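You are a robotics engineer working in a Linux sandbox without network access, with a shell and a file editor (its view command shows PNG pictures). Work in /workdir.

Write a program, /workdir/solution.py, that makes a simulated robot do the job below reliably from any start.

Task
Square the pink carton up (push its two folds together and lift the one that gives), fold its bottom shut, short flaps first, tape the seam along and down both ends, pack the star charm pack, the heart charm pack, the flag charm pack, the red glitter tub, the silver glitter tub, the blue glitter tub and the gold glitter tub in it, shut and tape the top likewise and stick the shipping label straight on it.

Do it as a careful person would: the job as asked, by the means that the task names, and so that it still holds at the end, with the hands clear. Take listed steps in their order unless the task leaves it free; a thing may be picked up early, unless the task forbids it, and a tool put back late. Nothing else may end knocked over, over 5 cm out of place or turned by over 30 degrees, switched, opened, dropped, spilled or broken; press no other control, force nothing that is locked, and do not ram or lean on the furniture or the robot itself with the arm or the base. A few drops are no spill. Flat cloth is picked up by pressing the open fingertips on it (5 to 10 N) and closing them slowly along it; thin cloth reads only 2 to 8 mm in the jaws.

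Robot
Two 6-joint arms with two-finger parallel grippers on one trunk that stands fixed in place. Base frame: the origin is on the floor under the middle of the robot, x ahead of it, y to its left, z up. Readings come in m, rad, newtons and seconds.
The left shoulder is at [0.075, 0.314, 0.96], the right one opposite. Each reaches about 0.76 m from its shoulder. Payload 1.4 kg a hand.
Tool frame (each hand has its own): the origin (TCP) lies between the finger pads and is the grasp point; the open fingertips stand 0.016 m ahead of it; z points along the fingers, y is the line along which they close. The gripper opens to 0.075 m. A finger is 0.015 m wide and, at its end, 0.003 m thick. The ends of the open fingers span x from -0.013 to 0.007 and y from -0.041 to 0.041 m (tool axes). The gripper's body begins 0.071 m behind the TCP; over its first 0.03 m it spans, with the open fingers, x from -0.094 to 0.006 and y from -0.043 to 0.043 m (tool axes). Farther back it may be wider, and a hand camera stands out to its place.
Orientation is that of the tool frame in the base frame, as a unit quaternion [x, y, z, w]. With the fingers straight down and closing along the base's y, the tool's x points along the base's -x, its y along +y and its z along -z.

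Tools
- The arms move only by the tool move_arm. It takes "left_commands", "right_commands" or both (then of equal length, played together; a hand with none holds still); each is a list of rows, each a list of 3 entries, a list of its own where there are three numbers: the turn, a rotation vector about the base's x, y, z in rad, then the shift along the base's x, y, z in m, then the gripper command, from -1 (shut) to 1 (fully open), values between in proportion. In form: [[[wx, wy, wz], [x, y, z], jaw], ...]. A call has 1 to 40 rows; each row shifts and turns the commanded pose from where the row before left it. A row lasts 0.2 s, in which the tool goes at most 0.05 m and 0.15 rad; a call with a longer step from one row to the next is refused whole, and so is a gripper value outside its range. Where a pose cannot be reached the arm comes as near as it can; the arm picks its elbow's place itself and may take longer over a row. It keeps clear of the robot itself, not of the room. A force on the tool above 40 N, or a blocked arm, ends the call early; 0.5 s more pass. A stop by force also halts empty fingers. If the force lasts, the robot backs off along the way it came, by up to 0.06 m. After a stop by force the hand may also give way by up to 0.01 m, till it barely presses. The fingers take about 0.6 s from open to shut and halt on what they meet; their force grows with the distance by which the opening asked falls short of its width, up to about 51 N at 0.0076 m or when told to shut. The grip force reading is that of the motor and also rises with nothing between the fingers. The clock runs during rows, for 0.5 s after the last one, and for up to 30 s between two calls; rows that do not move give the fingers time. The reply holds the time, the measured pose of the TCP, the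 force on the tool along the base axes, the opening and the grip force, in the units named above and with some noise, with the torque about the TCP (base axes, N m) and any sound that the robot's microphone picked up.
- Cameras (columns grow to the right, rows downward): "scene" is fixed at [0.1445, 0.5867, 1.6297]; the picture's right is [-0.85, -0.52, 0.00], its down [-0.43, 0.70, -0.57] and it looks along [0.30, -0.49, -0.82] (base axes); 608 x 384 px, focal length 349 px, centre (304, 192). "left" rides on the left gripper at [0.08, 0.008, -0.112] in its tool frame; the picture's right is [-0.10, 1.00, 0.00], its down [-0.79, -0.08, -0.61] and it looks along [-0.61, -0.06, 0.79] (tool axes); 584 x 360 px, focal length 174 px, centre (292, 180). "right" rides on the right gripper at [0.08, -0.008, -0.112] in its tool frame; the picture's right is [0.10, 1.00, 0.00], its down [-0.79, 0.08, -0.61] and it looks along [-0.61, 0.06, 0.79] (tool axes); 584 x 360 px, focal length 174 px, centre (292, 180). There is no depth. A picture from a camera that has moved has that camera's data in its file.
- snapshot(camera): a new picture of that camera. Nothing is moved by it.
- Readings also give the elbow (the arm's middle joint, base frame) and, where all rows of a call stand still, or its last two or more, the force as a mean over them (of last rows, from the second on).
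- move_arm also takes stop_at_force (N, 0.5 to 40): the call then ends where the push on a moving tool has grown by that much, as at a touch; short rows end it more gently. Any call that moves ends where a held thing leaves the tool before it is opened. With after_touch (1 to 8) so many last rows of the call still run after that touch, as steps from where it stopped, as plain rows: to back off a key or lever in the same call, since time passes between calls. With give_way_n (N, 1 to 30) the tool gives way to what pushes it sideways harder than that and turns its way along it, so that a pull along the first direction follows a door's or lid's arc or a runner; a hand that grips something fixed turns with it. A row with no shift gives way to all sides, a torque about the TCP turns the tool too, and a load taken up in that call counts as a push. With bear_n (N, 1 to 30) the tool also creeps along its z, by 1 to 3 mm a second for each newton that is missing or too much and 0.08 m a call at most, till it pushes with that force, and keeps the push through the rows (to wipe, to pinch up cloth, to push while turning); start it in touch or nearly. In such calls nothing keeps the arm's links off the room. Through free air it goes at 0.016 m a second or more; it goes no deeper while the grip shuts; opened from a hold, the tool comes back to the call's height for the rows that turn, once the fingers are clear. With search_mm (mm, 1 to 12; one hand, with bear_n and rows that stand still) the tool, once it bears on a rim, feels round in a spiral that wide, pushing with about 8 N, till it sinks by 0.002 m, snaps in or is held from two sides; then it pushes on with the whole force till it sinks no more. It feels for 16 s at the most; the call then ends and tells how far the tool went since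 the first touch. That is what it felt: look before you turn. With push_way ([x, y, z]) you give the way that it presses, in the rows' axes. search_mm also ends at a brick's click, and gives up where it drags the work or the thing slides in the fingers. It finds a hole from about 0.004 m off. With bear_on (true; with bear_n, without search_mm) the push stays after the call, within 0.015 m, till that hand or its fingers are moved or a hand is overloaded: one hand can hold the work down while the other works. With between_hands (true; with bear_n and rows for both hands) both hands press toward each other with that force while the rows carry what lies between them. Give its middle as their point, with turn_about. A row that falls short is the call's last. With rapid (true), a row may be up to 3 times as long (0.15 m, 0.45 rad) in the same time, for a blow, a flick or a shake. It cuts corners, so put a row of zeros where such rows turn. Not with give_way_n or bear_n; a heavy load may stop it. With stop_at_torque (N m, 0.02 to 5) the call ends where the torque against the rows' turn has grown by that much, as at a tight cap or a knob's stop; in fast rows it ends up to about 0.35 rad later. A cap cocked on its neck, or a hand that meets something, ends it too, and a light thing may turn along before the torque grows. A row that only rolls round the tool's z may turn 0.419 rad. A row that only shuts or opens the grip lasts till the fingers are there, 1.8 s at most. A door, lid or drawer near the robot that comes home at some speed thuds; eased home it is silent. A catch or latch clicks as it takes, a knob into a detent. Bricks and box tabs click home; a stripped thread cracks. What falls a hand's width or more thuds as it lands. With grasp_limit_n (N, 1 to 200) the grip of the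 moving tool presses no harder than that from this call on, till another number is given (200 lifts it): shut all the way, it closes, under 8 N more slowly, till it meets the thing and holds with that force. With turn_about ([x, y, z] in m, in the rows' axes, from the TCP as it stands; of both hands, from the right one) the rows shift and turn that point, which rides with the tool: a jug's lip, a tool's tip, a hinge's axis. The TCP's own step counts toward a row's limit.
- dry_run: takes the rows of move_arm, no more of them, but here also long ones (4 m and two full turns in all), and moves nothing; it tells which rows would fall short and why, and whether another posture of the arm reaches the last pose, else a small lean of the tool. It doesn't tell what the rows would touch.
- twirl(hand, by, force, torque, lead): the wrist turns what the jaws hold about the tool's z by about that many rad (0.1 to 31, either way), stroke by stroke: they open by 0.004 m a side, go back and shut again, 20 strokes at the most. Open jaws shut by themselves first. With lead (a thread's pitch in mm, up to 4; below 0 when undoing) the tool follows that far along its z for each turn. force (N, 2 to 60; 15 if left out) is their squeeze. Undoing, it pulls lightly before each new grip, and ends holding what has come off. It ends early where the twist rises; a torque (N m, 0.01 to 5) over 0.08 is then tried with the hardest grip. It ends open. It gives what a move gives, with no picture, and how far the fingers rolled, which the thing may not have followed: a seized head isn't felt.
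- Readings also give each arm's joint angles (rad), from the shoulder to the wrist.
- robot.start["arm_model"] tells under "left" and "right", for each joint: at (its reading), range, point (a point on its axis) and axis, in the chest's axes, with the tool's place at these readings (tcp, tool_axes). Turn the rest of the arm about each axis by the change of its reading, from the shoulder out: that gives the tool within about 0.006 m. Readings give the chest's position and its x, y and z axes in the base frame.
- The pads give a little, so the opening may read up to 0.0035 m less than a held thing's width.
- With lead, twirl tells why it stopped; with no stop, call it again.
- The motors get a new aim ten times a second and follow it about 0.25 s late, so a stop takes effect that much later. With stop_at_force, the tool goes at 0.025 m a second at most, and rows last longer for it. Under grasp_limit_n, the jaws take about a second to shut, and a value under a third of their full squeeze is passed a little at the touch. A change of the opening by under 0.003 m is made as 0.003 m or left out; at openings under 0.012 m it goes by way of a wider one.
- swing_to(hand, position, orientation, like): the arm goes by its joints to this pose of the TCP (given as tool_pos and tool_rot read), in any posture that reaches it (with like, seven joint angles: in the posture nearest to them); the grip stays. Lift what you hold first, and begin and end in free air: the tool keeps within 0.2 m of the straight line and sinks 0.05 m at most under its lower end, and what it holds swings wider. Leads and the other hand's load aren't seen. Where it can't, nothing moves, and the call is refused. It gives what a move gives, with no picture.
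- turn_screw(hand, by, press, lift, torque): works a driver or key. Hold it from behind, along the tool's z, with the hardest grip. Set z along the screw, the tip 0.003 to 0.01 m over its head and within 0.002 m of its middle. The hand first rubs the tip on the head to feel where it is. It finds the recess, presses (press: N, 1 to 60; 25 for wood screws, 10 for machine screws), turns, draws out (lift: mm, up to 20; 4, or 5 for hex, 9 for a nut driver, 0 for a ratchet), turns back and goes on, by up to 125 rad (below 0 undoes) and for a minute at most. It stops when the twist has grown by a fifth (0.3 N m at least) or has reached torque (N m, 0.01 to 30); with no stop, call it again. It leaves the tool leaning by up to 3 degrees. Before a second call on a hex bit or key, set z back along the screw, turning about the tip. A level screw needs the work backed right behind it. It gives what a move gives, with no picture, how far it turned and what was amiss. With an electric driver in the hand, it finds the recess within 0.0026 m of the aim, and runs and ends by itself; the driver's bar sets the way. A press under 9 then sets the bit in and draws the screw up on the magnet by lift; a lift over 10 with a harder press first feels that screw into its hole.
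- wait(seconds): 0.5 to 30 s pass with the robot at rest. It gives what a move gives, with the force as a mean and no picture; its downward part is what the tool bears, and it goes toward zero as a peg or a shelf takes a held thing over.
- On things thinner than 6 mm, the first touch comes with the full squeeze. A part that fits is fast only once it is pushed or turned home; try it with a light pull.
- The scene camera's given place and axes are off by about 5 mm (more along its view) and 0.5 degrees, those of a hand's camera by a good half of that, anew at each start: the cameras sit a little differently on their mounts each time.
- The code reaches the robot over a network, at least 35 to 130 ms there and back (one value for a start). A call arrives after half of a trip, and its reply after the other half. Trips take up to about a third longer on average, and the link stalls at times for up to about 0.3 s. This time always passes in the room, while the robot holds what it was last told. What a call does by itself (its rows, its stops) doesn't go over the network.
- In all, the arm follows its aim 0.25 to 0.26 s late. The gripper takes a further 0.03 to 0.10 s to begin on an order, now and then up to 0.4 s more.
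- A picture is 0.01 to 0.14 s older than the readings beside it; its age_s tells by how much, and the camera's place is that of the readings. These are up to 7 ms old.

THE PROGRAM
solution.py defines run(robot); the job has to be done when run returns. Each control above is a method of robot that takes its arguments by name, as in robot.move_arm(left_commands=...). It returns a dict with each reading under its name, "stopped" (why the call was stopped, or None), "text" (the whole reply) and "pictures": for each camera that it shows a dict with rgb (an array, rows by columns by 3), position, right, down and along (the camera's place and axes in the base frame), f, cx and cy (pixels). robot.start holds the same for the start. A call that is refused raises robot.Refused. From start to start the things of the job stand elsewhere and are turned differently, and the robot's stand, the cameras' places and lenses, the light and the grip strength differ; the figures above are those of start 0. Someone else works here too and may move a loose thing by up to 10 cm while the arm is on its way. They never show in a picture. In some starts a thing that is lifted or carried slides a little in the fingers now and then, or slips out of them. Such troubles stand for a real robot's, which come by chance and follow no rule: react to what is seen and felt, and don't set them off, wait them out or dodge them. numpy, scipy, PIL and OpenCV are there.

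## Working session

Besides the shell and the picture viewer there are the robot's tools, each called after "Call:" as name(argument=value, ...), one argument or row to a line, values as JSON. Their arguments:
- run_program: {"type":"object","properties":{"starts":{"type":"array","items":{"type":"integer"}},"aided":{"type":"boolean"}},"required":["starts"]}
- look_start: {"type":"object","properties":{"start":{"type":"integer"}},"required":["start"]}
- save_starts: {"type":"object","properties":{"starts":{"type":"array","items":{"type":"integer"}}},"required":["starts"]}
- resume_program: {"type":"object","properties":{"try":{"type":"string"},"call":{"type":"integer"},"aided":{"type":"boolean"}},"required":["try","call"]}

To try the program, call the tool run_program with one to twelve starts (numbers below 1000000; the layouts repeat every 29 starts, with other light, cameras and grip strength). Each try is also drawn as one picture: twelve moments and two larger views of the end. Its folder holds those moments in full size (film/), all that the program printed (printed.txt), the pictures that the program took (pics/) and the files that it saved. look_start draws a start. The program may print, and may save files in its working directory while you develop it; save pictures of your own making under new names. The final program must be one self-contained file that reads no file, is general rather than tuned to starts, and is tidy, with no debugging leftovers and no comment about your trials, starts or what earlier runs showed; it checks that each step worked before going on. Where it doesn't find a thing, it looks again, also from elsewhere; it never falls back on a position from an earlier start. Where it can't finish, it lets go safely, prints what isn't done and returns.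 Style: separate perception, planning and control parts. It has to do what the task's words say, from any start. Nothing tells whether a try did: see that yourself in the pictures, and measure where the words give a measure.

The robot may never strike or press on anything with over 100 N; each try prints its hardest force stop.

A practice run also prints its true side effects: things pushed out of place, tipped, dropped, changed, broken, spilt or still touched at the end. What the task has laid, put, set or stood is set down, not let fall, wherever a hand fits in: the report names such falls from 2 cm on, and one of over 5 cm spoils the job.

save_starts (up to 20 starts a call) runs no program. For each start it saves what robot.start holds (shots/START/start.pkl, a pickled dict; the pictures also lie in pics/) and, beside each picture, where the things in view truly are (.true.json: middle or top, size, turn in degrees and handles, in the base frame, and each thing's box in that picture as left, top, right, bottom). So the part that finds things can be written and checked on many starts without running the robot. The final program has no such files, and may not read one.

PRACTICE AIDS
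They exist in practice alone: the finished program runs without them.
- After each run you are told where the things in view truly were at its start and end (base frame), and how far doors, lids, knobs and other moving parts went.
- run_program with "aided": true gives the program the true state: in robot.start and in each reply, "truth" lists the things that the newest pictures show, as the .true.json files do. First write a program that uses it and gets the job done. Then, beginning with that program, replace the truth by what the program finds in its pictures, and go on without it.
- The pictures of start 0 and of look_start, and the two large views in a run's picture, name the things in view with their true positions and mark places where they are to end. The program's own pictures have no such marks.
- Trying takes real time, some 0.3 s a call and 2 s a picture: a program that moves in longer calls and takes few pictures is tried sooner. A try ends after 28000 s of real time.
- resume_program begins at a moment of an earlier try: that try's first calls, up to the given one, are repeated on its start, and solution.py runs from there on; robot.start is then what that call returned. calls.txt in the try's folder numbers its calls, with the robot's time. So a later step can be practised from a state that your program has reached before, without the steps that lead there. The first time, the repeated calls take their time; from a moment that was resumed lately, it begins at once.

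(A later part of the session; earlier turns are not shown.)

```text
truly, at the end (base frame, m): pink carton middle [0.502, -0.095, 0.792], turned -41.0 degrees; shipping label middle [0.573, 0.07, 0.815], turned -90.0 degrees; ball of twine middle [0.4, 0.3, 0.775], turned 40.0 degrees; pink carton back wall middle [0.401, -0.211, 0.792], turned to 90.4 degrees (shut 90.0, open 0.0); pink carton back top flap middle [0.426, -0.183, 0.843], turned to 90.2 degrees (shut 90.0, open 0.0); blue tape gun middle [0.446, -0.576, 0.769], turned 10.0 degrees; pink carton right top flap middle [0.507, -0.202, 0.839], turned to 89.9 degrees (shut 90.0, open 0.0); pink carton right wall middle [0.535, -0.227, 0.792], turned to 89.6 degrees (shut 90.0, open 0.0); pink carton left top flap middle [0.396, -0.105, 0.839], turned to 89.9 degrees (shut 90.0, open 0.0); pink carton front top flap middle [0.476, -0.124, 0.843], turned to 90.1 degrees (shut 90.0, open 0.0); pink carton left wall middle [0.367, -0.08, 0.792], turned to 89.6 degrees (shut 90.0, open 0.0); ball of twine middle [0.61, 0.27, 0.775], turned 0.0 degrees; carton leaflet middle [0.664, -0.28, 0.887], turned -90.0 degrees; pen pot middle [0.39, -0.795, 0.789], turned 0.0 degrees
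truly, parts that move: pink carton left bottom flap turns from 90 (shut) to 0 (open) degrees: 0 at the start, 0 to 133.6 on the way, 89.7 at the end; pink carton front bottom flap turns from 90 (shut) to 0 (open) degrees: 0 at the start, -10.8 to 90.3 on the way, 89.8 at the end; pink carton left wall turns from 90 (shut) to 0 (open) degrees: 2 at the start, 2 to 135 on the way, 89.6 at the end; pink carton left top flap turns from 90 (shut) to 0 (open) degrees: 0 at the start, -55.2 to 121.1 on the way, 89.9 at the end; pink carton front top flap turns from 90 (shut) to 0 (open) degrees: 0 at the start, 0 to 90.3 on the way, 90.1 at the end; pink carton right bottom flap turns from 90 (shut) to 0 (open) degrees: -0 at the start, -0 to 133.5 on the way, 89.7 at the end; pink carton back bottom flap turns from 90 (shut) to 0 (open) degrees: 0 at the start, -37.6 to 90.3 on the way, 90 at the end; pink carton right wall turns from 90 (shut) to 0 (open) degrees: 2 at the start, 2 to 135 on the way, 89.6 at the end
      ! {'heard': 'rip'}
      ! {'heard': 'rip'}
      ! {'heard': 'rip'}
      ! {'heard': 'rip'}
      ! {'heard': 'rip'}
      ! {'heard': 'rip'}
      ! {'heard': 'rip, rip'}
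      ! {'heard': 'rip'}
      ! {'heard': 'rip'}
      ! {'heard': 'rip'}
      ! {'heard': 'rip'}
      ! {'heard': 'rip'}
      ! {'heard': 'rip'}
      ! {'heard': 'snap'}
[432 c308] tape the bottom C(504,-84,866) y142 t90 bbf=90 bw=90 fbf=90 lbf=90 lw=90 rbf=90 rw=90
[505 c362] stand it upright C(523,-145,793) y-79 t90 bbf=90 btf=-16 bw=90 fbf=90 lbf=90 lw=90 rbf=90 rw=90
[520 c377] open its top wide C(520,-136,792) y-79 t90 btf=-16 bw=90 lbf=90 ltf=-25 lw=90 rbf=90 rtf=-29 rw=90
  bent C(520,-152,793) y-78 t90 btf=-14 bw=90 ftf=12 ltf=-25 lw=90 rtf=-29
[897 c617] force a jam C(520,-152,792) y-78 t90 btf=-14 ltf=-25 lw=90 rtf=-29 rw=90
   lag -2   lag 3   lag 7   lag 5   lag 3   lag 3   lag 1   lag 0   lag 8   lag 7   lag -1   lag -21[915 c635] fold the top's short flaps C(520,-152,792) y-78 t90 bbf=90 btf=-14 bw=90 lbf=90 ltf=63 lw=90 rbf=90 rtf=64 rw=90
[952 c667] start the top's first long flap C(502,-99,792) y-41 t90 btf=-18 bw=90 ftf=32 lbf=90 ltf=85 lw=90 rbf=90 rtf=84 rw=90
[974 c687] fold the top's long flaps C(501,-95,792) y-41 t90 btf=44 bw=90 ftf=51 ltf=87 lw=90 rbf=90 rtf=87 rw=90
      ! {'heard': 'rip'}
      ! {'heard': 'snap, rip'}
      ! {'heard': 'rip'}
      ! {'heard': 'rip'}
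      ! {'heard': 'rip'}
      ! {'heard': 'rip, rip'}
      ! {'heard': 'rip'}
      ! {'heard': 'rip'}
      ! {'heard': 'rip'}
      ! {'heard': 'rip'}
      ! {'heard': 'rip'}
      ! {'heard': 'rip'}
      ! {'heard': 'snap'}
[1046 c737] DROP com (316,-392,960) low 88 

## call 739 t=1049 ['tape:158', 'stow:152', 'go:19', 'travel:222']
Trying again to tape the top: forced drop.
[1076 c759] gun (486,-575,769) y121 att 0 true [0.484, -0.575, 0.769] 122.0 t0 
[1109 c781] gun (400,-589,769) y57 att 0 true [0.399, -0.589, 0.769] 57.0 t0 
[1134 c802] tape the top C(502,-95,792) y-41 t90 btf=90 bw=90 ftf=90 ltf=90 lw=90 rtf=90 rw=90
[1153 c817] put the gun back C(502,-95,792) y-41 t90 bbf=90 btf=90 bw=90 ftf=90 ltf=90 lw=90 rtf=90 rw=90








end

start 179: the program ran to its end; ended at 418 s after 298 calls; force stops 0; side effects: none; picture: runs/079_start179/film.png
truly, at the start (base frame, m): pink carton middle [0.504, -0.208, 0.742], turned -79.0 degrees; star charm pack middle [0.403, 0.083, 0.753], turned 178.0 degrees; pink carton inside top [0.46, -0.217, 0.818], turned -79.0 degrees; heart charm pack middle [0.559, 0.085, 0.753], turned 1.0 degrees; flag charm pack middle [0.511, -0.04, 0.753], turned 170.0 degrees; red glitter tub middle [0.41, -0.017, 0.758], turned 84.0 degrees; silver glitter tub middle [0.593, 0.221, 0.758], turned -98.0 degrees; blue glitter tub middle [0.493, 0.18, 0.758], turned -136.0 degrees; gold glitter tub middle [0.362, -0.082, 0.758], turned -26.0 degrees; shipping label middle [0.683, 0.137, 0.815], turned -102.0 degrees; pink carton left bottom flap middle [0.414, -0.191, 0.748], turned to 0.0 degrees (shut 90.0, open 0.0); pink carton front bottom flap middle [0.417, -0.226, 0.742], turned to 0.0 degrees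 (shut 90.0, open 0.0); pink carton left wall middle [0.497, -0.174, 0.748], turned to 2.0 degrees (shut 90.0, open 0.0); ball of twine middle [0.5, 0.3, 0.775], turned 40.0 degrees; pink carton left top flap middle [0.58, -0.157, 0.748], turned to 0.0 degrees (shut 90.0, open 0.0); pink carton back bottom flap middle [0.446, -0.373, 0.751], turned to 0.0 degrees (shut 90.0, open 0.0)
truly, at the end (base frame, m): pink carton middle [0.563, -0.093, 0.866], turned 139.0 degrees; star charm pack middle [0.403, 0.083, 0.753], turned 178.0 degrees; flag charm pack middle [0.415, 0.186, 0.753], turned -128.0 degrees; red glitter tub middle [0.485, 0.081, 0.758], turned 68.0 degrees; silver glitter tub middle [0.593, 0.221, 0.758], turned -98.0 degrees; blue glitter tub middle [0.493, 0.18, 0.758], turned -136.0 degrees; gold glitter tub middle [0.56, 0.157, 0.758], turned -26.0 degrees; shipping label middle [0.683, 0.137, 0.815], turned -102.0 degrees; pink carton back wall middle [0.461, -0.208, 0.866], turned to 90.6 degrees (shut 90.0, open 0.0); pink carton back bottom flap middle [0.478, -0.189, 0.945], turned to 42.8 degrees (shut 90.0, open 0.0); ball of twine middle [0.5, 0.3, 0.775], turned 40.0 degrees; pink carton back top flap middle [0.462, -0.208, 0.778], turned to 1.2 degrees (shut 90.0, open 0.0); pink carton left bottom flap middle [0.568, -0.199, 0.915], turned to 87.5 degrees (shut 90.0, open 0.0); pink carton right bottom flap middle [0.456, -0.102, 0.915], turned to 86.7 degrees (shut 90.0, open 0.0); pink carton left wall middle [0.596, -0.224, 0.866], turned to 89.4 degrees (shut 90.0, open 0.0); pink carton right wall middle [0.428, -0.077, 0.866], turned to 89.4 degrees (shut 90.0, open 0.0)
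truly, parts that move: pink carton left bottom flap turns from 90 (shut) to 0 (open) degrees: 0 at the start, 0 to 131.5 on the way, 87.5 at the end; pink carton front bottom flap turns from 90 (shut) to 0 (open) degrees: 0 at the start, -10.7 to 90.3 on the way, 51.9 at the end; pink carton left wall turns from 90 (shut) to 0 (open) degrees: 2 at the start, 2 to 135.1 on the way, 89.4 at the end; pink carton left top flap turns from 90 (shut) to 0 (open) degrees: 0 at the start, 0 to 0 on the way, -0 at the end; pink carton back bottom flap turns from 90 (shut) to 0 (open) degrees: 0 at the start, -38.7 to 87.3 on the way, 42.8 at the end; pink carton back wall turns from 90 (shut) to 0 (open) degrees: 178 at the start, 45 to 178 on the way, 90.6 at the end; pink carton front top flap turns from 90 (shut) to 0 (open) degrees: 0 at the start, 0 to 3.7 on the way, 2 at the end; pink carton back top flap turns from 90 (shut) to 0 (open) degrees: 0 at the start, -1.3 to 1.6 on the way, 1.2 at the end
[355 c254] DROP com (600,-439,965) low 91 

## call 256 t=358 ['tape:157', 'lay_strip:127', 'prepare:60', 'go:19', 'travel:222']
Trying again to tape the bottom: forced drop.
[386 c276] gun (690,-479,769) y101 att 0 true [0.689, -0.48, 0.769] 102.0 t0 

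## call 276 t=386 ['recover:80', 'retrieve:346', 'lay_aside:315', 'carry_to:293', 'swing:324']
Trying again to tape the bottom: the tape gun can't be got at.

## call 286 t=400 ['tape:157', 'lay_strip:127', 'prepare:57', 'take_for_taping:247', 'carry_to:293']
Trying again to tape the bottom: the tape gun can't be got at.

## call 296 t=412 ['tape:157', 'lay_strip:127', 'prepare:57', 'take_for_taping:247', 'carry_to:293']
Giving up: the tape gun can't be got at. Not done: tape the bottom; lay the carton on its side; stand it upright; open its top wide; pack 1 of the goods; pack 2 of the goods; pack 3 of the goods; pack 4 of the goods; pack 5 of the goods; pack 6 of the goods; pack 7 of the goods; fold the top's short flaps; start the top's first long flap; fold the top's long flaps; tape the top; put the gun back.








end

start 181: the program ran to its end; ended at 1347 s after 944 calls; force stops 0; side effects: none; picture: runs/079_start181/film.png
truly, at the start (base frame, m): star charm pack middle [0.508, 0.215, 0.753], turned 100.0 degrees; pink carton inside top [0.293, -0.275, 0.818], turned -75.0 degrees; heart charm pack middle [0.412, 0.144, 0.753], turned 86.0 degrees; flag charm pack middle [0.486, -0.038, 0.753], turned -72.0 degrees; red glitter tub middle [0.33, -0.01, 0.758], turned -74.0 degrees; silver glitter tub middle [0.517, -0.157, 0.758], turned -49.0 degrees; blue glitter tub middle [0.324, 0.059, 0.758], turned 174.0 degrees; gold glitter tub middle [0.39, -0.076, 0.758], turned -161.0 degrees; shipping label middle [0.571, 0.065, 0.815], turned -90.0 degrees; pink carton left wall middle [0.327, -0.23, 0.748], turned to 2.0 degrees (shut 90.0, open 0.0); pink carton left bottom flap middle [0.245, -0.251, 0.748], turned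 to 0.0 degrees (shut 90.0, open 0.0); pink carton left top flap middle [0.409, -0.209, 0.748], turned to 0.0 degrees (shut 90.0, open 0.0); pink carton front bottom flap middle [0.25, -0.286, 0.742], turned to 0.0 degrees (shut 90.0, open 0.0); ball of twine middle [0.4, 0.25, 0.775], turned 40.0 degrees; pink carton front top flap middle [0.422, -0.242, 0.742], turned to 0.0 degrees (shut 90.0, open 0.0); pink carton back wall middle [0.373, -0.409, 0.751], turned to 178.0 degrees (shut 90.0, open 0.0)
truly, at the end (base frame, m): pink carton middle [0.496, -0.09, 0.792], turned -41.0 degrees; shipping label middle [0.571, 0.065, 0.815], turned -90.0 degrees; pink carton back top flap middle [0.413, -0.187, 0.871], turned to 43.3 degrees (shut 90.0, open 0.0); ball of twine middle [0.4, 0.25, 0.775], turned 40.0 degrees; pink carton back wall middle [0.396, -0.207, 0.793], turned to 90.4 degrees (shut 90.0, open 0.0); pink carton right top flap middle [0.501, -0.197, 0.842], turned to 86.7 degrees (shut 90.0, open 0.0); pink carton right wall middle [0.53, -0.222, 0.793], turned to 89.6 degrees (shut 90.0, open 0.0); pink carton left top flap middle [0.39, -0.1, 0.841], turned to 87.2 degrees (shut 90.0, open 0.0); pink carton front top flap middle [0.477, -0.112, 0.868], turned to 50.2 degrees (shut 90.0, open 0.0); pink carton right bottom flap middle [0.501, -0.197, 0.746], turned to 89.7 degrees (shut 90.0, open 0.0); pink carton left wall middle [0.361, -0.075, 0.793], turned to 89.6 degrees (shut 90.0, open 0.0); carton leaflet middle [0.66, -0.267, 0.887], turned -92.0 degrees; ball of twine middle [0.61, 0.22, 0.775], turned 0.0 degrees
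truly, parts that move: pink carton left wall turns from 90 (shut) to 0 (open) degrees: 2 at the start, 2 to 135.1 on the way, 89.6 at the end; pink carton left bottom flap turns from 90 (shut) to 0 (open) degrees: 0 at the start, 0 to 131 on the way, 89.7 at the end; pink carton left top flap turns from 90 (shut) to 0 (open) degrees: 0 at the start, -52.3 to 118.9 on the way, 87.2 at the end; pink carton front bottom flap turns from 90 (shut) to 0 (open) degrees: 0 at the start, -10.5 to 90.3 on the way, 89.8 at the end; pink carton front top flap turns from 90 (shut) to 0 (open) degrees: 0 at the start, 0 to 90.3 on the way, 50.2 at the end; pink carton back wall turns from 90 (shut) to 0 (open) degrees: 178 at the start, 45 to 178 on the way, 90.4 at the end; pink carton back bottom flap turns from 90 (shut) to 0 (open) degrees: 0 at the start, -35.5 to 90.3 on the way, 89.9 at the end; pink carton back top flap turns from 90 (shut) to 0 (open) degrees: 0 at the start, -41.5 to 87.9 on the way, 43.3 at the end
92,-734,769) y18 att 0 true [0.394, -0.73, 0.769] 18.0 t0 
[425 c308] gun (383,-673,769) y-34 att 0 true [0.384, -0.669, 0.769] -34.0 t0 
      ! {'heard': 'rip'}
      ! {'heard': 'rip'}
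      ! {'heard': 'rip'}
      ! {'heard': 'rip'}
      ! {'heard': 'rip'}
      ! {'heard': 'rip'}
      ! {'heard': 'rip, rip'}
      ! {'heard': 'rip'}
      ! {'heard': 'rip'}
      ! {'heard': 'rip'}
      ! {'heard': 'rip'}
      ! {'heard': 'rip'}
      ! {'heard': 'snap'}
[542 c387] tape the bottom C(508,-77,866) y145 t90 bbf=90 bw=90 fbf=90 lbf=90 lw=90 rbf=90 rw=90
[614 c441] stand it upright C(521,-146,793) y-78 t90 btf=-16 bw=90 lbf=90 lw=90 rbf=90 rw=90
[628 c456] open its top wide C(519,-140,793) y-78 t90 btf=-16 bw=90 lbf=90 ltf=-24 lw=90 rbf=90 rtf=-28 rw=90

## call 523 t=725 ['pack:54', 'stow:59', 'take:104', 'expect:18']
Trying again to pack 1 of the goods: the right hand missed the star charm pack.
  bent C(520,-148,793) y-78 t90 bbf=90 btf=-13 bw=90 ftf=11 ltf=-22 lw=90 rtf=-28
[1126 c781] force a jam C(520,-148,792) y-78 t90 btf=-14 bw=90 lbf=90 ltf=-22 lw=90 rtf=-28 rw=90
   lag -3   lag 3   lag 8   lag 3   lag 3   lag 2   lag 1   lag 0   lag 9   lag 8   lag -1   lag -19[1144 c799] fold the top's short flaps C(520,-148,792) y-78 t90 btf=-14 bw=90 lbf=90 ltf=62 lw=90 rbf=90 rtf=65 rw=90
[1180 c831] start the top's first long flap C(497,-97,792) y-41 t90 btf=-20 bw=90 ftf=32 lbf=90 ltf=85 lw=90 rbf=90 rtf=84 rw=90
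[1201 c851] fold the top's long flaps C(496,-90,792) y-41 t90 btf=43 bw=90 ftf=50 ltf=87 lw=90 rbf=90 rtf=87 rw=90
[1219 c860] DROP com (420,-609,904) low 93 

## call 862 t=1222 ['tape:157', 'lay_strip:127', 'prepare:59', 'go:19', 'travel:222']
Trying again to tape the top: forced drop.
[1249 c882] gun (464,-709,790) y82 att -90 true [0.459, -0.704, 0.789] 85.0 t90 

## call 882 t=1249 ['recover:80', 'retrieve:349', 'swing:324', 'expect:18']
Trying again to tape the top: the tape gun can't be got at.
[1278 c902] gun (454,-708,790) y85 att -90 true [0.459, -0.704, 0.789] 85.0 t90 
[1311 c922] gun (592,-716,790) y52 att -90 true [0.598, -0.715, 0.79] 52.0 t90 

## call 922 t=1311 ['recover:80', 'retrieve:349', 'swing:324', 'expect:18']
Trying again to tape the top: the tape gun can't be got at.
[1341 c942] gun (594,-715,790) y52 att -90 true [0.598, -0.715, 0.79] 52.0 t90 

## call 942 t=1341 ['recover:80', 'retrieve:349', 'swing:324', 'expect:18']
Giving up: the tape gun can't be got at. Not done: tape the top; put the gun back.








end

start 183: the program ran to its end; ended at 468 s after 330 calls; force stops 0; side effects: none; picture: runs/079_start183/film.png
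truly, at the start (base frame, m): star charm pack middle [0.41, 0.022, 0.753], turned 94.0 degrees; pink carton inside top [0.45, -0.136, 0.818], turned -87.0 degrees; heart charm pack middle [0.57, 0.234, 0.753], turned -142.0 degrees; flag charm pack middle [0.549, 0.045, 0.753], turned 98.0 degrees; red glitter tub middle [0.565, 0.123, 0.758], turned -38.0 degrees; silver glitter tub middle [0.457, 0.229, 0.758], turned -145.0 degrees; blue glitter tub middle [0.371, 0.196, 0.758], turned -102.0 degrees; gold glitter tub middle [0.399, 0.103, 0.758], turned -121.0 degrees; shipping label middle [0.647, 0.134, 0.815], turned -93.0 degrees; pink carton left bottom flap middle [0.408, -0.103, 0.748], turned to 0.0 degrees (shut 90.0, open 0.0); pink carton front bottom flap middle [0.406, -0.138, 0.742], turned to 0.0 degrees (shut 90.0, open 0.0); pink carton left wall middle [0.493, -0.099, 0.748], turned to 2.0 degrees (shut 90.0, open 0.0); pink carton back bottom flap middle [0.413, -0.288, 0.751], turned to 0.0 degrees (shut 90.0, open 0.0); pink carton left top flap middle [0.578, -0.094, 0.748], turned to 0.0 degrees (shut 90.0, open 0.0); pink carton right bottom flap middle [0.419, -0.323, 0.744], turned to -0.0 degrees (shut 90.0, open 0.0); ball of twine middle [0.45, 0.35, 0.775], turned 40.0 degrees
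truly, at the end (base frame, m): pink carton middle [0.497, -0.081, 0.866], turned 127.0 degrees; star charm pack middle [0.38, 0.127, 0.753], turned 94.0 degrees; pink carton inside top [0.436, -0.127, 0.911], turned 127.0 degrees; shipping label middle [0.647, 0.134, 0.815], turned -93.0 degrees; pink carton back bottom flap middle [0.395, -0.157, 0.945], turned to 42.2 degrees (shut 90.0, open 0.0); pink carton back wall middle [0.374, -0.173, 0.866], turned to 90.5 degrees (shut 90.0, open 0.0); pink carton left bottom flap middle [0.48, -0.185, 0.915], turned to 87.3 degrees (shut 90.0, open 0.0); pink carton left wall middle [0.503, -0.216, 0.866], turned to 89.5 degrees (shut 90.0, open 0.0); pink carton back top flap middle [0.375, -0.172, 0.778], turned to 1.1 degrees (shut 90.0, open 0.0); pink carton left top flap middle [0.503, -0.216, 0.782], turned to 1.0 degrees (shut 90.0, open 0.0); pink carton front bottom flap middle [0.474, -0.099, 0.941], turned to 50.5 degrees (shut 90.0, open 0.0); pink carton right bottom flap middle [0.391, -0.068, 0.915], turned to 86.6 degrees (shut 90.0, open 0.0); blue tape gun middle [0.602, -0.544, 0.767], turned 119.0 degrees; pink carton right wall middle [0.368, -0.038, 0.866], turned to 89.5 degrees (shut 90.0, open 0.0); pen pot middle [0.44, -0.745, 0.789], turned 0.0 degrees; ball of twine middle [0.66, 0.32, 0.775], turned 0.0 degrees
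truly, parts that move: pink carton left bottom flap turns from 90 (shut) to 0 (open) degrees: 0 at the start, 0 to 130.2 on the way, 87.3 at the end; pink carton front bottom flap turns from 90 (shut) to 0 (open) degrees: 0 at the start, -11.3 to 90.3 on the way, 50.5 at the end; pink carton left wall turns from 90 (shut) to 0 (open) degrees: 2 at the start, 2 to 135 on the way, 89.5 at the end; pink carton back bottom flap turns from 90 (shut) to 0 (open) degrees: 0 at the start, -39.1 to 86.1 on the way, 42.2 at the end; pink carton left top flap turns from 90 (shut) to 0 (open) degrees: 0 at the start, 0 to 1 on the way, 1 at the end; pink carton right bottom flap turns from 90 (shut) to 0 (open) degrees: -0 at the start, -0 to 137.7 on the way, 86.6 at the end; pink carton right wall turns from 90 (shut) to 0 (open) degrees: 2 at the start, 2 to 135 on the way, 89.5 at the end; pink carton back wall turns from 90 (shut) to 0 (open) degrees: 178 at the start, 45 to 178 on the way, 90.5 at the end
[373 c266] DROP com (575,-339,1019) low 145 
      ! {'heard': 'thud'}

## call 268 t=376 ['tape:157', 'lay_strip:127', 'prepare:60', 'go:19', 'travel:222']
Trying again to tape the bottom: forced drop.
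[403 c288] gun (601,-547,767) y121 att 180 true [0.602, -0.544, 0.767] 119.0 t176 

## call 288 t=403 ['recover:80', 'retrieve:349', 'swing:324', 'expect:18']
Trying again to tape the bottom: the tape gun can't be got at.
[432 c308] gun (601,-547,767) y121 att 180 true [0.602, -0.544, 0.767] 119.0 t176 

## call 308 t=432 ['recover:80', 'retrieve:349', 'swing:324', 'expect:18']
Trying again to tape the bottom: the tape gun can't be got at.
[461 c328] gun (601,-548,767) y121 att 180 true [0.602, -0.544, 0.767] 119.0 t176 

## call 328 t=461 ['recover:80', 'retrieve:349', 'swing:324', 'expect:18']
Giving up: the tape gun can't be got at. Not done: tape the bottom; lay the carton on its side; stand it upright; open its top wide; pack 1 of the goods; pack 2 of the goods; pack 3 of the goods; pack 4 of the goods; pack 5 of the goods; pack 6 of the goods; pack 7 of the goods; fold the top's short flaps; start the top's first long flap; fold the top's long flaps; tape the top; put the gun back.








end

start 185: the program ran to its end; ended at 1479 s after 1041 calls; force stops 0; side effects: none; picture: runs/079_start185/film.png
truly, at the start (base frame, m): pink carton middle [0.477, -0.186, 0.742], turned -86.0 degrees; star charm pack middle [0.442, 0.076, 0.753], turned -90.0 degrees; pink carton inside top [0.433, -0.19, 0.818], turned -86.0 degrees; heart charm pack middle [0.506, 0.158, 0.753], turned 60.0 degrees; flag charm pack middle [0.519, 0.045, 0.753], turned -28.0 degrees; red glitter tub middle [0.351, 0.063, 0.758], turned -52.0 degrees; silver glitter tub middle [0.613, 0.154, 0.758], turned -170.0 degrees; blue glitter tub middle [0.389, 0.187, 0.758], turned -135.0 degrees; gold glitter tub middle [0.407, -0.012, 0.758], turned -59.0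 degrees; shipping label middle [0.627, 0.01, 0.815], turned -66.0 degrees; pink carton left bottom flap middle [0.39, -0.158, 0.748], turned to 0.0 degrees (shut 90.0, open 0.0); pink carton front bottom flap middle [0.389, -0.193, 0.742], turned to 0.0 degrees (shut 90.0, open 0.0); pink carton left wall middle [0.475, -0.151, 0.748], turned to 2.0 degrees (shut 90.0, open 0.0); ball of twine middle [0.45, 0.3, 0.775], turned 40.0 degrees; pink carton back bottom flap middle [0.4, -0.342, 0.751], turned to 0.0 degrees (shut 90.0, open 0.0); pink carton left top flap middle [0.559, -0.145, 0.748], turned to 0.0 degrees (shut 90.0, open 0.0)
truly, at the end (base frame, m): pink carton middle [0.49, -0.077, 0.792], turned -47.0 degrees; shipping label middle [0.627, 0.01, 0.815], turned -66.0 degrees; ball of twine middle [0.45, 0.3, 0.775], turned 40.0 degrees; blue tape gun middle [0.482, -0.517, 0.769], turned 9.0 degrees; pink carton back wall middle [0.377, -0.182, 0.792], turned to 90.3 degrees (shut 90.0, open 0.0); pink carton back top flap middle [0.405, -0.156, 0.843], turned to 90.2 degrees (shut 90.0, open 0.0); pink carton right top flap middle [0.483, -0.184, 0.839], turned to 90.0 degrees (shut 90.0, open 0.0); pink carton right wall middle [0.509, -0.212, 0.792], turned to 89.7 degrees (shut 90.0, open 0.0); pink carton front top flap middle [0.462, -0.103, 0.843], turned to 90.3 degrees (shut 90.0, open 0.0); pink carton left top flap middle [0.383, -0.075, 0.839], turned to 90.0 degrees (shut 90.0, open 0.0); pink carton left wall middle [0.357, -0.048, 0.792], turned to 89.7 degrees (shut 90.0, open 0.0); ball of twine middle [0.66, 0.27, 0.775], turned 0.0 degrees; pen pot middle [0.44, -0.795, 0.789], turned 0.0 degrees
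truly, parts that move: pink carton left bottom flap turns from 90 (shut) to 0 (open) degrees: 0 at the start, 0 to 129.4 on the way, 89.7 at the end; pink carton front bottom flap turns from 90 (shut) to 0 (open) degrees: 0 at the start, -11.3 to 90.3 on the way, 89.9 at the end; pink carton left wall turns from 90 (shut) to 0 (open) degrees: 2 at the start, 2 to 135 on the way, 89.7 at the end; pink carton back bottom flap turns from 90 (shut) to 0 (open) degrees: 0 at the start, -37.4 to 90.3 on the way, 90 at the end; pink carton left top flap turns from 90 (shut) to 0 (open) degrees: 0 at the start, -61.2 to 123.7 on the way, 90 at the end; pink carton right bottom flap turns from 90 (shut) to 0 (open) degrees: -0 at the start, -0 to 136.1 on the way, 89.7 at the end; pink carton back wall turns from 90 (shut) to 0 (open) degrees: 178 at the start, 45 to 178 on the way, 90.3 at the end; pink carton back top flap turns from 90 (shut) to 0 (open) degrees: 0 at the start, -41.1 to 90.3 on the way, 90.2 at the end
1 of the goods: something is in the way of the star charm pack.
  bent C(533,-152,793) y-78 t90 bbf=90 btf=-16 bw=90 ftf=12 ltf=-28 lw=90 rtf=-28 rw=90
[993 c685] force a jam C(533,-151,792) y-78 t90 btf=-16 bw=90 ltf=-28 lw=90 rtf=-28 rw=90
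   lag -5   lag 1   lag 7   lag 8   lag 2   lag 5   lag 3   lag 2   lag 7   lag 6   lag -4   lag -21[1011 c703] fold the top's short flaps C(533,-151,792) y-78 t90 bbf=90 btf=-16 bw=90 lbf=90 ltf=64 lw=90 rtf=64 rw=90
[1049 c735] start the top's first long flap C(510,-99,792) y-41 t90 btf=-16 bw=90 ftf=32 lbf=90 ltf=85 lw=90 rbf=90 rtf=84 rw=90
[1071 c755] fold the top's long flaps C(509,-95,792) y-41 t90 btf=43 bw=90 ftf=51 ltf=87 lw=90 rbf=90 rtf=87 rw=90
[1110 c780] DROP com (578,-312,964) low 90 

## call 782 t=1113 ['tape:157', 'lay_strip:127', 'prepare:60', 'go:19', 'travel:222']
Trying again to tape the top: forced drop.
[1139 c802] gun (563,-453,767) y124 att 180 true [0.569, -0.454, 0.767] 122.0 t176 
[1169 c824] gun (516,-452,767) y37 att 180 true [0.52, -0.452, 0.767] 36.0 t176 
[1207 c849] gun (529,-512,790) y-9 att -90 true [0.532, -0.514, 0.789] -10.0 t90 

## call 855 t=1216 ['recover:80', 'retrieve:351', 'tip:333', 'take:231', 'grip:45']
Trying again to tape the top: the right hand missed the tape gun.
[1244 c876] gun (531,-509,790) y-11 att -90 true [0.533, -0.511, 0.789] -12.0 t90 
[1279 c901] gun (537,-466,769) y-5 att 0 true [0.54, -0.465, 0.769] -5.0 t0 
      ! {'stopped': 'stopped in row 5 (right hand): the held thing left the tool; the commanded pose is now the measured one', 'stopped in row 5 (right hand)': 'the held thing le

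## call 925 t=1316 ['tape:157', 'lay_strip:127', 'prepare:59', 'go:19', 'travel:222']
Trying again to tape the top: the arm was stopped: stopped in row 5 (right hand): the held thing left the tool; the commanded pose is now the measured one.
[1345 c947] gun (496,-481,769) y62 att 0 true [0.494, -0.484, 0.769] 63.0 t0 
      ! {'heard': 'rip'}
      ! {'heard': 'rip'}
      ! {'heard': 'rip'}
      ! {'heard': 'rip'}
      ! {'heard': 'rip'}
      ! {'heard': 'rip'}
      ! {'heard': 'rip, rip'}
      ! {'heard': 'rip'}
      ! {'heard': 'rip'}
      ! {'heard': 'rip'}
      ! {'heard': 'rip'}
      ! {'heard': 'rip, snap, rip'}
      ! {'heard': 'snap'}
[1456 c1025] tape the top C(490,-77,792) y-47 t90 btf=90 bw=90 ftf=90 ltf=90 lw=90 rbf=90 rtf=90 rw=90
[1476 c1040] put the gun back C(490,-77,792) y-47 t90 bbf=90 btf=90 bw=90 ftf=90 ltf=90 lw=90 rtf=90 rw=90








end

start 187: the program ran to its end; ended at 401 s after 298 calls; force stops 0; side effects: none; picture: runs/079_start187/film.png
truly, at the start (base frame, m): star charm pack middle [0.519, 0.144, 0.753], turned -88.0 degrees; pink carton inside top [0.489, -0.14, 0.818], turned -90.0 degrees; heart charm pack middle [0.572, 0.222, 0.753], turned -11.0 degrees; flag charm pack middle [0.596, 0.036, 0.753], turned 66.0 degrees; red glitter tub middle [0.507, 0.028, 0.758], turned -87.0 degrees; silver glitter tub middle [0.451, 0.146, 0.758], turned -176.0 degrees; blue glitter tub middle [0.638, 0.126, 0.758], turned -174.0 degrees; gold glitter tub middle [0.453, 0.317, 0.758], turned -122.0 degrees; shipping label middle [0.732, 0.116, 0.815], turned -70.0 degrees; pink carton left bottom flap middle [0.448, -0.106, 0.748], turned to 0.0 degrees (shut 90.0, open 0.0); pink carton front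 bottom flap middle [0.444, -0.141, 0.742], turned to 0.0 degrees (shut 90.0, open 0.0); pink carton left wall middle [0.533, -0.105, 0.748], turned to 2.0 degrees (shut 90.0, open 0.0); pink carton back bottom flap middle [0.445, -0.291, 0.751], turned to 0.0 degrees (shut 90.0, open 0.0); ball of twine middle [0.55, 0.35, 0.775], turned 40.0 degrees; pink carton right bottom flap middle [0.449, -0.326, 0.744], turned to -0.0 degrees (shut 90.0, open 0.0); pink carton back wall middle [0.534, -0.29, 0.751], turned to 178.0 degrees (shut 90.0, open 0.0)
truly, at the end (base frame, m): pink carton middle [0.555, -0.102, 0.866], turned 140.0 degrees; star charm pack middle [0.473, 0.229, 0.753], turned -28.0 degrees; heart charm pack middle [0.572, 0.222, 0.753], turned -11.0 degrees; flag charm pack middle [0.653, 0.275, 0.753], turned 95.0 degrees; red glitter tub middle [0.55, 0.141, 0.758], turned -72.0 degrees; silver glitter tub middle [0.451, 0.146, 0.758], turned -176.0 degrees; blue glitter tub middle [0.638, 0.126, 0.758], turned -174.0 degrees; gold glitter tub middle [0.453, 0.317, 0.758], turned -122.0 degrees; shipping label middle [0.732, 0.116, 0.815], turned -70.0 degrees; pink carton back wall middle [0.461, -0.224, 0.866], turned to 87.9 degrees (shut 90.0, open 0.0); pink carton back bottom flap middle [0.478, -0.203, 0.944], turned to 44.4 degrees (shut 90.0, open 0.0); pink carton back top flap middle [0.462, -0.223, 0.778], turned to 1.3 degrees (shut 90.0, open 0.0); ball of twine middle [0.55, 0.35, 0.775], turned 40.0 degrees; pink carton left bottom flap middle [0.564, -0.211, 0.914], turned to 88.5 degrees (shut 90.0, open 0.0); pink carton right bottom flap middle [0.453, -0.115, 0.914], turned to 88.7 degrees (shut 90.0, open 0.0); pink carton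 left wall middle [0.594, -0.235, 0.866], turned to 92.1 degrees (shut 90.0, open 0.0)
truly, parts that move: pink carton left bottom flap turns from 90 (shut) to 0 (open) degrees: 0 at the start, 0 to 131 on the way, 88.5 at the end; pink carton front bottom flap turns from 90 (shut) to 0 (open) degrees: 0 at the start, -10.6 to 90.3 on the way, 51.9 at the end; pink carton left wall turns from 90 (shut) to 0 (open) degrees: 2 at the start, 2 to 135 on the way, 92.1 at the end; pink carton back bottom flap turns from 90 (shut) to 0 (open) degrees: 0 at the start, -38.8 to 90 on the way, 44.4 at the end; pink carton right bottom flap turns from 90 (shut) to 0 (open) degrees: -0 at the start, -0 to 136.3 on the way, 88.7 at the end; pink carton back wall turns from 90 (shut) to 0 (open) degrees: 178 at the start, 45 to 178 on the way, 87.9 at the end; pink carton right wall turns from 90 (shut) to 0 (open) degrees: 2 at the start, 2 to 135 on the way, 92.1 at the end; pink carton left top flap turns from 90 (shut) to 0 (open) degrees: 0 at the start, 0 to 0 on the way, -0 at the end
      ! {'stopped': 'stopped in row 28 (right hand): the held thing left the tool; the commanded pose is now the measured one', 'heard': 'thud', 'stopped in row 28 (right hand)':

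## call 254 t=337 ['tape:157', 'lay_strip:127', 'prepare:59', 'go:19', 'travel:222']
Trying again to tape the bottom: the arm was stopped: stopped in row 28 (right hand): the held thing left the tool; the commanded pose is now the measured one.
[367 c276] gun (635,-569,769) y70 att 0 true [0.635, -0.568, 0.769] 72.0 t0 

## call 276 t=367 ['recover:80', 'retrieve:346', 'lay_aside:315', 'carry_to:293', 'swing:324']
Trying again to tape the bottom: the tape gun can't be got at.

## call 286 t=382 ['tape:157', 'lay_strip:127', 'prepare:57', 'take_for_taping:247', 'carry_to:293']
Trying again to tape the bottom: the tape gun can't be got at.

## call 296 t=394 ['tape:157', 'lay_strip:127', 'prepare:57', 'take_for_taping:247', 'carry_to:293']
Giving up: the tape gun can't be got at. Not done: tape the bottom; lay the carton on its side; stand it upright; open its top wide; pack 1 of the goods; pack 2 of the goods; pack 3 of the goods; pack 4 of the goods; pack 5 of the goods; pack 6 of the goods; pack 7 of the goods; force a jam; fold the top's short flaps; start the top's first long flap; fold the top's long flaps; tape the top; put the gun back.








end

start 195: the program ran to its end; ended at 1397 s after 964 calls; force stops 0; side effects: none; picture: runs/079_start195/film.png
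truly, at the start (base frame, m): pink carton middle [0.494, -0.222, 0.742], turned -84.0 degrees; star charm pack middle [0.555, 0.092, 0.753], turned -170.0 degrees; pink carton inside top [0.45, -0.227, 0.818], turned -84.0 degrees; heart charm pack middle [0.447, 0.185, 0.753], turned 92.0 degrees; flag charm pack middle [0.645, 0.196, 0.753], turned -161.0 degrees; red glitter tub middle [0.563, -0.052, 0.758], turned 58.0 degrees; silver glitter tub middle [0.449, 0.033, 0.758], turned 130.0 degrees; blue glitter tub middle [0.532, 0.162, 0.758], turned -114.0 degrees; gold glitter tub middle [0.437, -0.048, 0.758], turned 106.0 degrees; shipping label middle [0.721, 0.043, 0.815], turned -101.0 degrees; pink carton left bottom flap middle [0.406, -0.197, 0.748], turned to 0.0 degrees (shut 90.0, open 0.0); pink carton front bottom flap middle [0.406, -0.232, 0.742], turned to 0.0 degrees (shut 90.0, open 0.0); pink carton left wall middle [0.49, -0.187, 0.748], turned to 2.0 degrees (shut 90.0, open 0.0); pink carton left top flap middle [0.575, -0.178, 0.748], turned to 0.0 degrees (shut 90.0, open 0.0); pink carton back bottom flap middle [0.423, -0.381, 0.751], turned to 0.0 degrees (shut 90.0, open 0.0); pink carton front top flap middle [0.582, -0.212, 0.742], turned to 0.0 degrees (shut 90.0, open 0.0)
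truly, at the end (base frame, m): pink carton middle [0.551, -0.078, 0.792], turned -40.0 degrees; shipping label middle [0.721, 0.043, 0.815], turned -101.0 degrees; pink carton back wall middle [0.455, -0.198, 0.792], turned to 91.5 degrees (shut 90.0, open 0.0); pink carton back top flap middle [0.48, -0.169, 0.843], turned to 90.2 degrees (shut 90.0, open 0.0); ball of twine middle [0.55, 0.3, 0.775], turned 40.0 degrees; pink carton right top flap middle [0.559, -0.186, 0.839], turned to 90.0 degrees (shut 90.0, open 0.0); pink carton left top flap middle [0.447, -0.09, 0.839], turned to 90.0 degrees (shut 90.0, open 0.0); pink carton right wall middle [0.589, -0.21, 0.792], turned to 88.5 degrees (shut 90.0, open 0.0); pink carton front top flap middle [0.527, -0.108, 0.843], turned to 90.3 degrees (shut 90.0, open 0.0); pink carton left wall middle [0.417, -0.067, 0.792], turned to 88.5 degrees (shut 90.0, open 0.0)
truly, parts that move: pink carton left bottom flap turns from 90 (shut) to 0 (open) degrees: 0 at the start, 0 to 131.7 on the way, 89.7 at the end; pink carton front bottom flap turns from 90 (shut) to 0 (open) degrees: 0 at the start, -9.3 to 90.3 on the way, 89.9 at the end; pink carton left wall turns from 90 (shut) to 0 (open) degrees: 2 at the start, 2 to 135.1 on the way, 88.5 at the end; pink carton left top flap turns from 90 (shut) to 0 (open) degrees: 0 at the start, -66.3 to 124.8 on the way, 90 at the end; pink carton back bottom flap turns from 90 (shut) to 0 (open) degrees: 0 at the start, -37.7 to 90.3 on the way, 90 at the end; pink carton front top flap turns from 90 (shut) to 0 (open) degrees: 0 at the start, 0 to 90.3 on the way, 90.3 at the end; pink carton back wall turns from 90 (shut) to 0 (open) degrees: 178 at the start, 45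 to 178 on the way, 91.5 at the end; pink carton back top flap turns from 90 (shut) to 0 (open) degrees: 0 at the start, -40.5 to 90.3 on the way, 90.2 at the end
ltf=88 lw=88 rbf=90 rtf=88 rw=88
[1113 c769] gun (487,-479,769) y-24 att 0 true [0.49, -0.478, 0.769] -23.0 t0 
      ! {'heard': 'rip'}
      ! {'heard': 'snap, rip'}
      ! {'heard': 'rip'}
      ! {'heard': 'rip'}
      ! {'heard': 'rip'}
      ! {'heard': 'rip'}
      ! {'heard': 'rip, rip'}
      ! {'heard': 'rip'}
      ! {'heard': 'rip'}
      ! {'right hand out of reach, approached as far as the arm can': 'row 2 (row 2: the arm would meet the other arm; short by 0.003 m and 0.017 rad)'}

## call 823 t=1188 ['tape:157', 'lay_strip:136', 'round_edge:108', 'press:41', 'go_on:31']
      ! {'left hand out of reach, approached as far as the arm can': 'row 1 (row 1: the arm would meet the other arm; short by 0.04 m and 0.157 rad)', 'right hand out of reach, a

## call 824 t=1189 ['tape:157', 'lay_strip:136', 'round_edge:108', 'press:41', 'go_on:31']
      ! {'right hand out of reach, approached as far as the arm can': 'row 1 (row 1: the arm would meet the other arm; short by 0.009 m and 0.052 rad)'}

## call 825 t=1190 ['tape:157', 'lay_strip:136', 'round_edge:108', 'press:41', 'go_on:31']
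      ! {'right hand out of reach, approached as far as the arm can': 'row 1 (row 1: the arm would meet the other arm; short by 0.008 m and 0.052 rad)'}

## call 826 t=1191 ['tape:157', 'lay_strip:136', 'round_edge:108', 'press:41', 'go_on:31']
Trying again to tape the top: the arm was stopped: right hand out of reach, approached as far as the arm can.
      ! {'right hand out of reach, approached as far as the arm can': 'row 24 (row 24: joint 4 at its end (1 is at the shoulder); short by 0.011 m and 0.07 rad)', 'heard': 'snap'

## call 828 t=1198 ['recover:77', 'let_go:72', 'put:285', 'lower:273', 'go:19']
Trying again to tape the top: the arm was stopped: right hand out of reach, approached as far as the arm can.
      ! {'heard': 'rip'}
      ! {'heard': 'rip'}
      ! {'heard': 'rip'}
      ! {'heard': 'rip'}
      ! {'heard': 'rip'}
      ! {'heard': 'rip'}
      ! {'heard': 'rip'}
      ! {'heard': 'rip'}
      ! {'heard': 'rip, rip'}
      ! {'heard': 'rip'}
      ! {'heard': 'rip'}
      ! {'heard': 'rip'}
      ! {'heard': 'rip'}
      ! {'heard': 'rip'}
      ! {'heard': 'snap'}
[1338 c926] tape the top C(551,-78,792) y-40 t90 btf=90 bw=92 ftf=90 ltf=90 lw=88 rtf=90 rw=88
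[1370 c948] gun (488,-480,769) y-24 att 0 true [0.49, -0.479, 0.769] -23.0 t0 
[1392 c963] put the gun back C(551,-78,792) y-40 t90 btf=90 bw=92 ftf=90 ltf=90 lw=88 rtf=90 rw=88








end

start 199: the program ran to its end; ended at 431 s after 324 calls; force stops 0; side effects: none; picture: runs/079_start199/film.png
truly, at the start (base frame, m): pink carton middle [0.431, -0.277, 0.742], turned -97.0 degrees; star charm pack middle [0.44, -0.007, 0.753], turned -46.0 degrees; pink carton inside top [0.387, -0.272, 0.818], turned -97.0 degrees; heart charm pack middle [0.531, -0.028, 0.753], turned -96.0 degrees; flag charm pack middle [0.546, 0.127, 0.753], turned -65.0 degrees; red glitter tub middle [0.283, -0.03, 0.758], turned 168.0 degrees; silver glitter tub middle [0.288, -0.095, 0.758], turned 83.0 degrees; blue glitter tub middle [0.366, 0.085, 0.758], turned -90.0 degrees; gold glitter tub middle [0.424, 0.148, 0.758], turned 89.0 degrees; shipping label middle [0.614, -0.031, 0.815], turned -88.0 degrees; pink carton left bottom flap middle [0.351, -0.232, 0.748], turned to 0.0 degrees (shut 90.0, open 0.0); pink carton front bottom flap middle [0.343, -0.266, 0.742], turned to 0.0 degrees (shut 90.0, open 0.0); pink carton left wall middle [0.435, -0.242, 0.748], turned to 2.0 degrees (shut 90.0, open 0.0); ball of twine middle [0.4, 0.25, 0.775], turned 40.0 degrees; pink carton back bottom flap middle [0.324, -0.415, 0.751], turned to 0.0 degrees (shut 90.0, open 0.0); pink carton left top flap middle [0.52, -0.253, 0.748], turned to 0.0 degrees (shut 90.0, open 0.0)
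truly, at the end (base frame, m): pink carton middle [0.498, -0.091, 0.866], turned 143.0 degrees; star charm pack middle [0.334, 0.166, 0.753], turned -1.0 degrees; pink carton inside top [0.452, -0.152, 0.911], turned 143.0 degrees; heart charm pack middle [0.471, 0.067, 0.753], turned -51.0 degrees; flag charm pack middle [0.546, 0.127, 0.753], turned -65.0 degrees; red glitter tub middle [0.51, 0.192, 0.758], turned 168.0 degrees; silver glitter tub middle [0.51, 0.293, 0.758], turned 128.0 degrees; blue glitter tub middle [0.366, 0.085, 0.758], turned -90.0 degrees; gold glitter tub middle [0.424, 0.148, 0.758], turned 89.0 degrees; shipping label middle [0.614, -0.031, 0.815], turned -88.0 degrees; pink carton back wall middle [0.405, -0.213, 0.866], turned to 90.5 degrees (shut 90.0, open 0.0); pink carton back bottom flap middle [0.421, -0.192, 0.945], turned to 43.2 degrees (shut 90.0, open 0.0); ball of twine middle [0.4, 0.25, 0.775], turned 40.0 degrees; pink carton back top flap middle [0.405, -0.213, 0.778], turned to 0.5 degrees (shut 90.0, open 0.0); pink carton left bottom flap middle [0.511, -0.196, 0.915], turned to 87.4 degrees (shut 90.0, open 0.0); pink carton right bottom flap middle [0.393, -0.108, 0.915], turned to 86.8 degrees (shut 90.0, open 0.0)
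truly, parts that move: pink carton left bottom flap turns from 90 (shut) to 0 (open) degrees: 0 at the start, 0 to 127.8 on the way, 87.4 at the end; pink carton front bottom flap turns from 90 (shut) to 0 (open) degrees: 0 at the start, -11.1 to 90.3 on the way, 51.4 at the end; pink carton left wall turns from 90 (shut) to 0 (open) degrees: 2 at the start, 2 to 135.1 on the way, 89.5 at the end; pink carton back bottom flap turns from 90 (shut) to 0 (open) degrees: 0 at the start, -37.4 to 88.7 on the way, 43.2 at the end; pink carton left top flap turns from 90 (shut) to 0 (open) degrees: 0 at the start, 0 to 0 on the way, 0 at the end; pink carton back wall turns from 90 (shut) to 0 (open) degrees: 178 at the start, 45 to 178 on the way, 90.5 at the end; pink carton back top flap turns from 90 (shut) to 0 (open) degrees: 0 at the start, -0.2 to 1.7 on the way, 0.5 at the end; pink carton front top flap turns from 90 (shut) to 0 (open) degrees: 0 at the start, 0 to 2.2 on the way, 1.2 at the end
      ! {'stopped': 'stopped in row 29 (right hand): the held thing left the tool; the commanded pose is now the measured one', 'heard': 'thud', 'stopped in row 29 (right hand)':

## call 269 t=363 ['tape:157', 'lay_strip:127', 'prepare:59', 'go:19', 'travel:222']
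Trying again to tape the bottom: the arm was stopped: stopped in row 29 (right hand): the held thing left the tool; the commanded pose is now the measured one.

## call 288 t=384 ['recover:80', 'retrieve:343', 'lost_gun:171', 'tour:21', 'travel:216']
Trying again to tape the bottom: the right hand can't reach where it has to go.

## call 305 t=404 ['recover:80', 'retrieve:343', 'lost_gun:171', 'tour:21', 'travel:216']
Trying again to tape the bottom: the right hand can't reach where it has to go.

## call 322 t=425 ['recover:80', 'retrieve:343', 'lost_gun:171', 'tour:21', 'travel:216']
Giving up: the right hand can't reach where it has to go. Not done: tape the bottom; lay the carton on its side; stand it upright; open its top wide; pack 1 of the goods; pack 2 of the goods; pack 3 of the goods; pack 4 of the goods; pack 5 of the goods; pack 6 of the goods; pack 7 of the goods; fold the top's short flaps; start the top's first long flap; fold the top's long flaps; tape the top; put the gun back.








end
```

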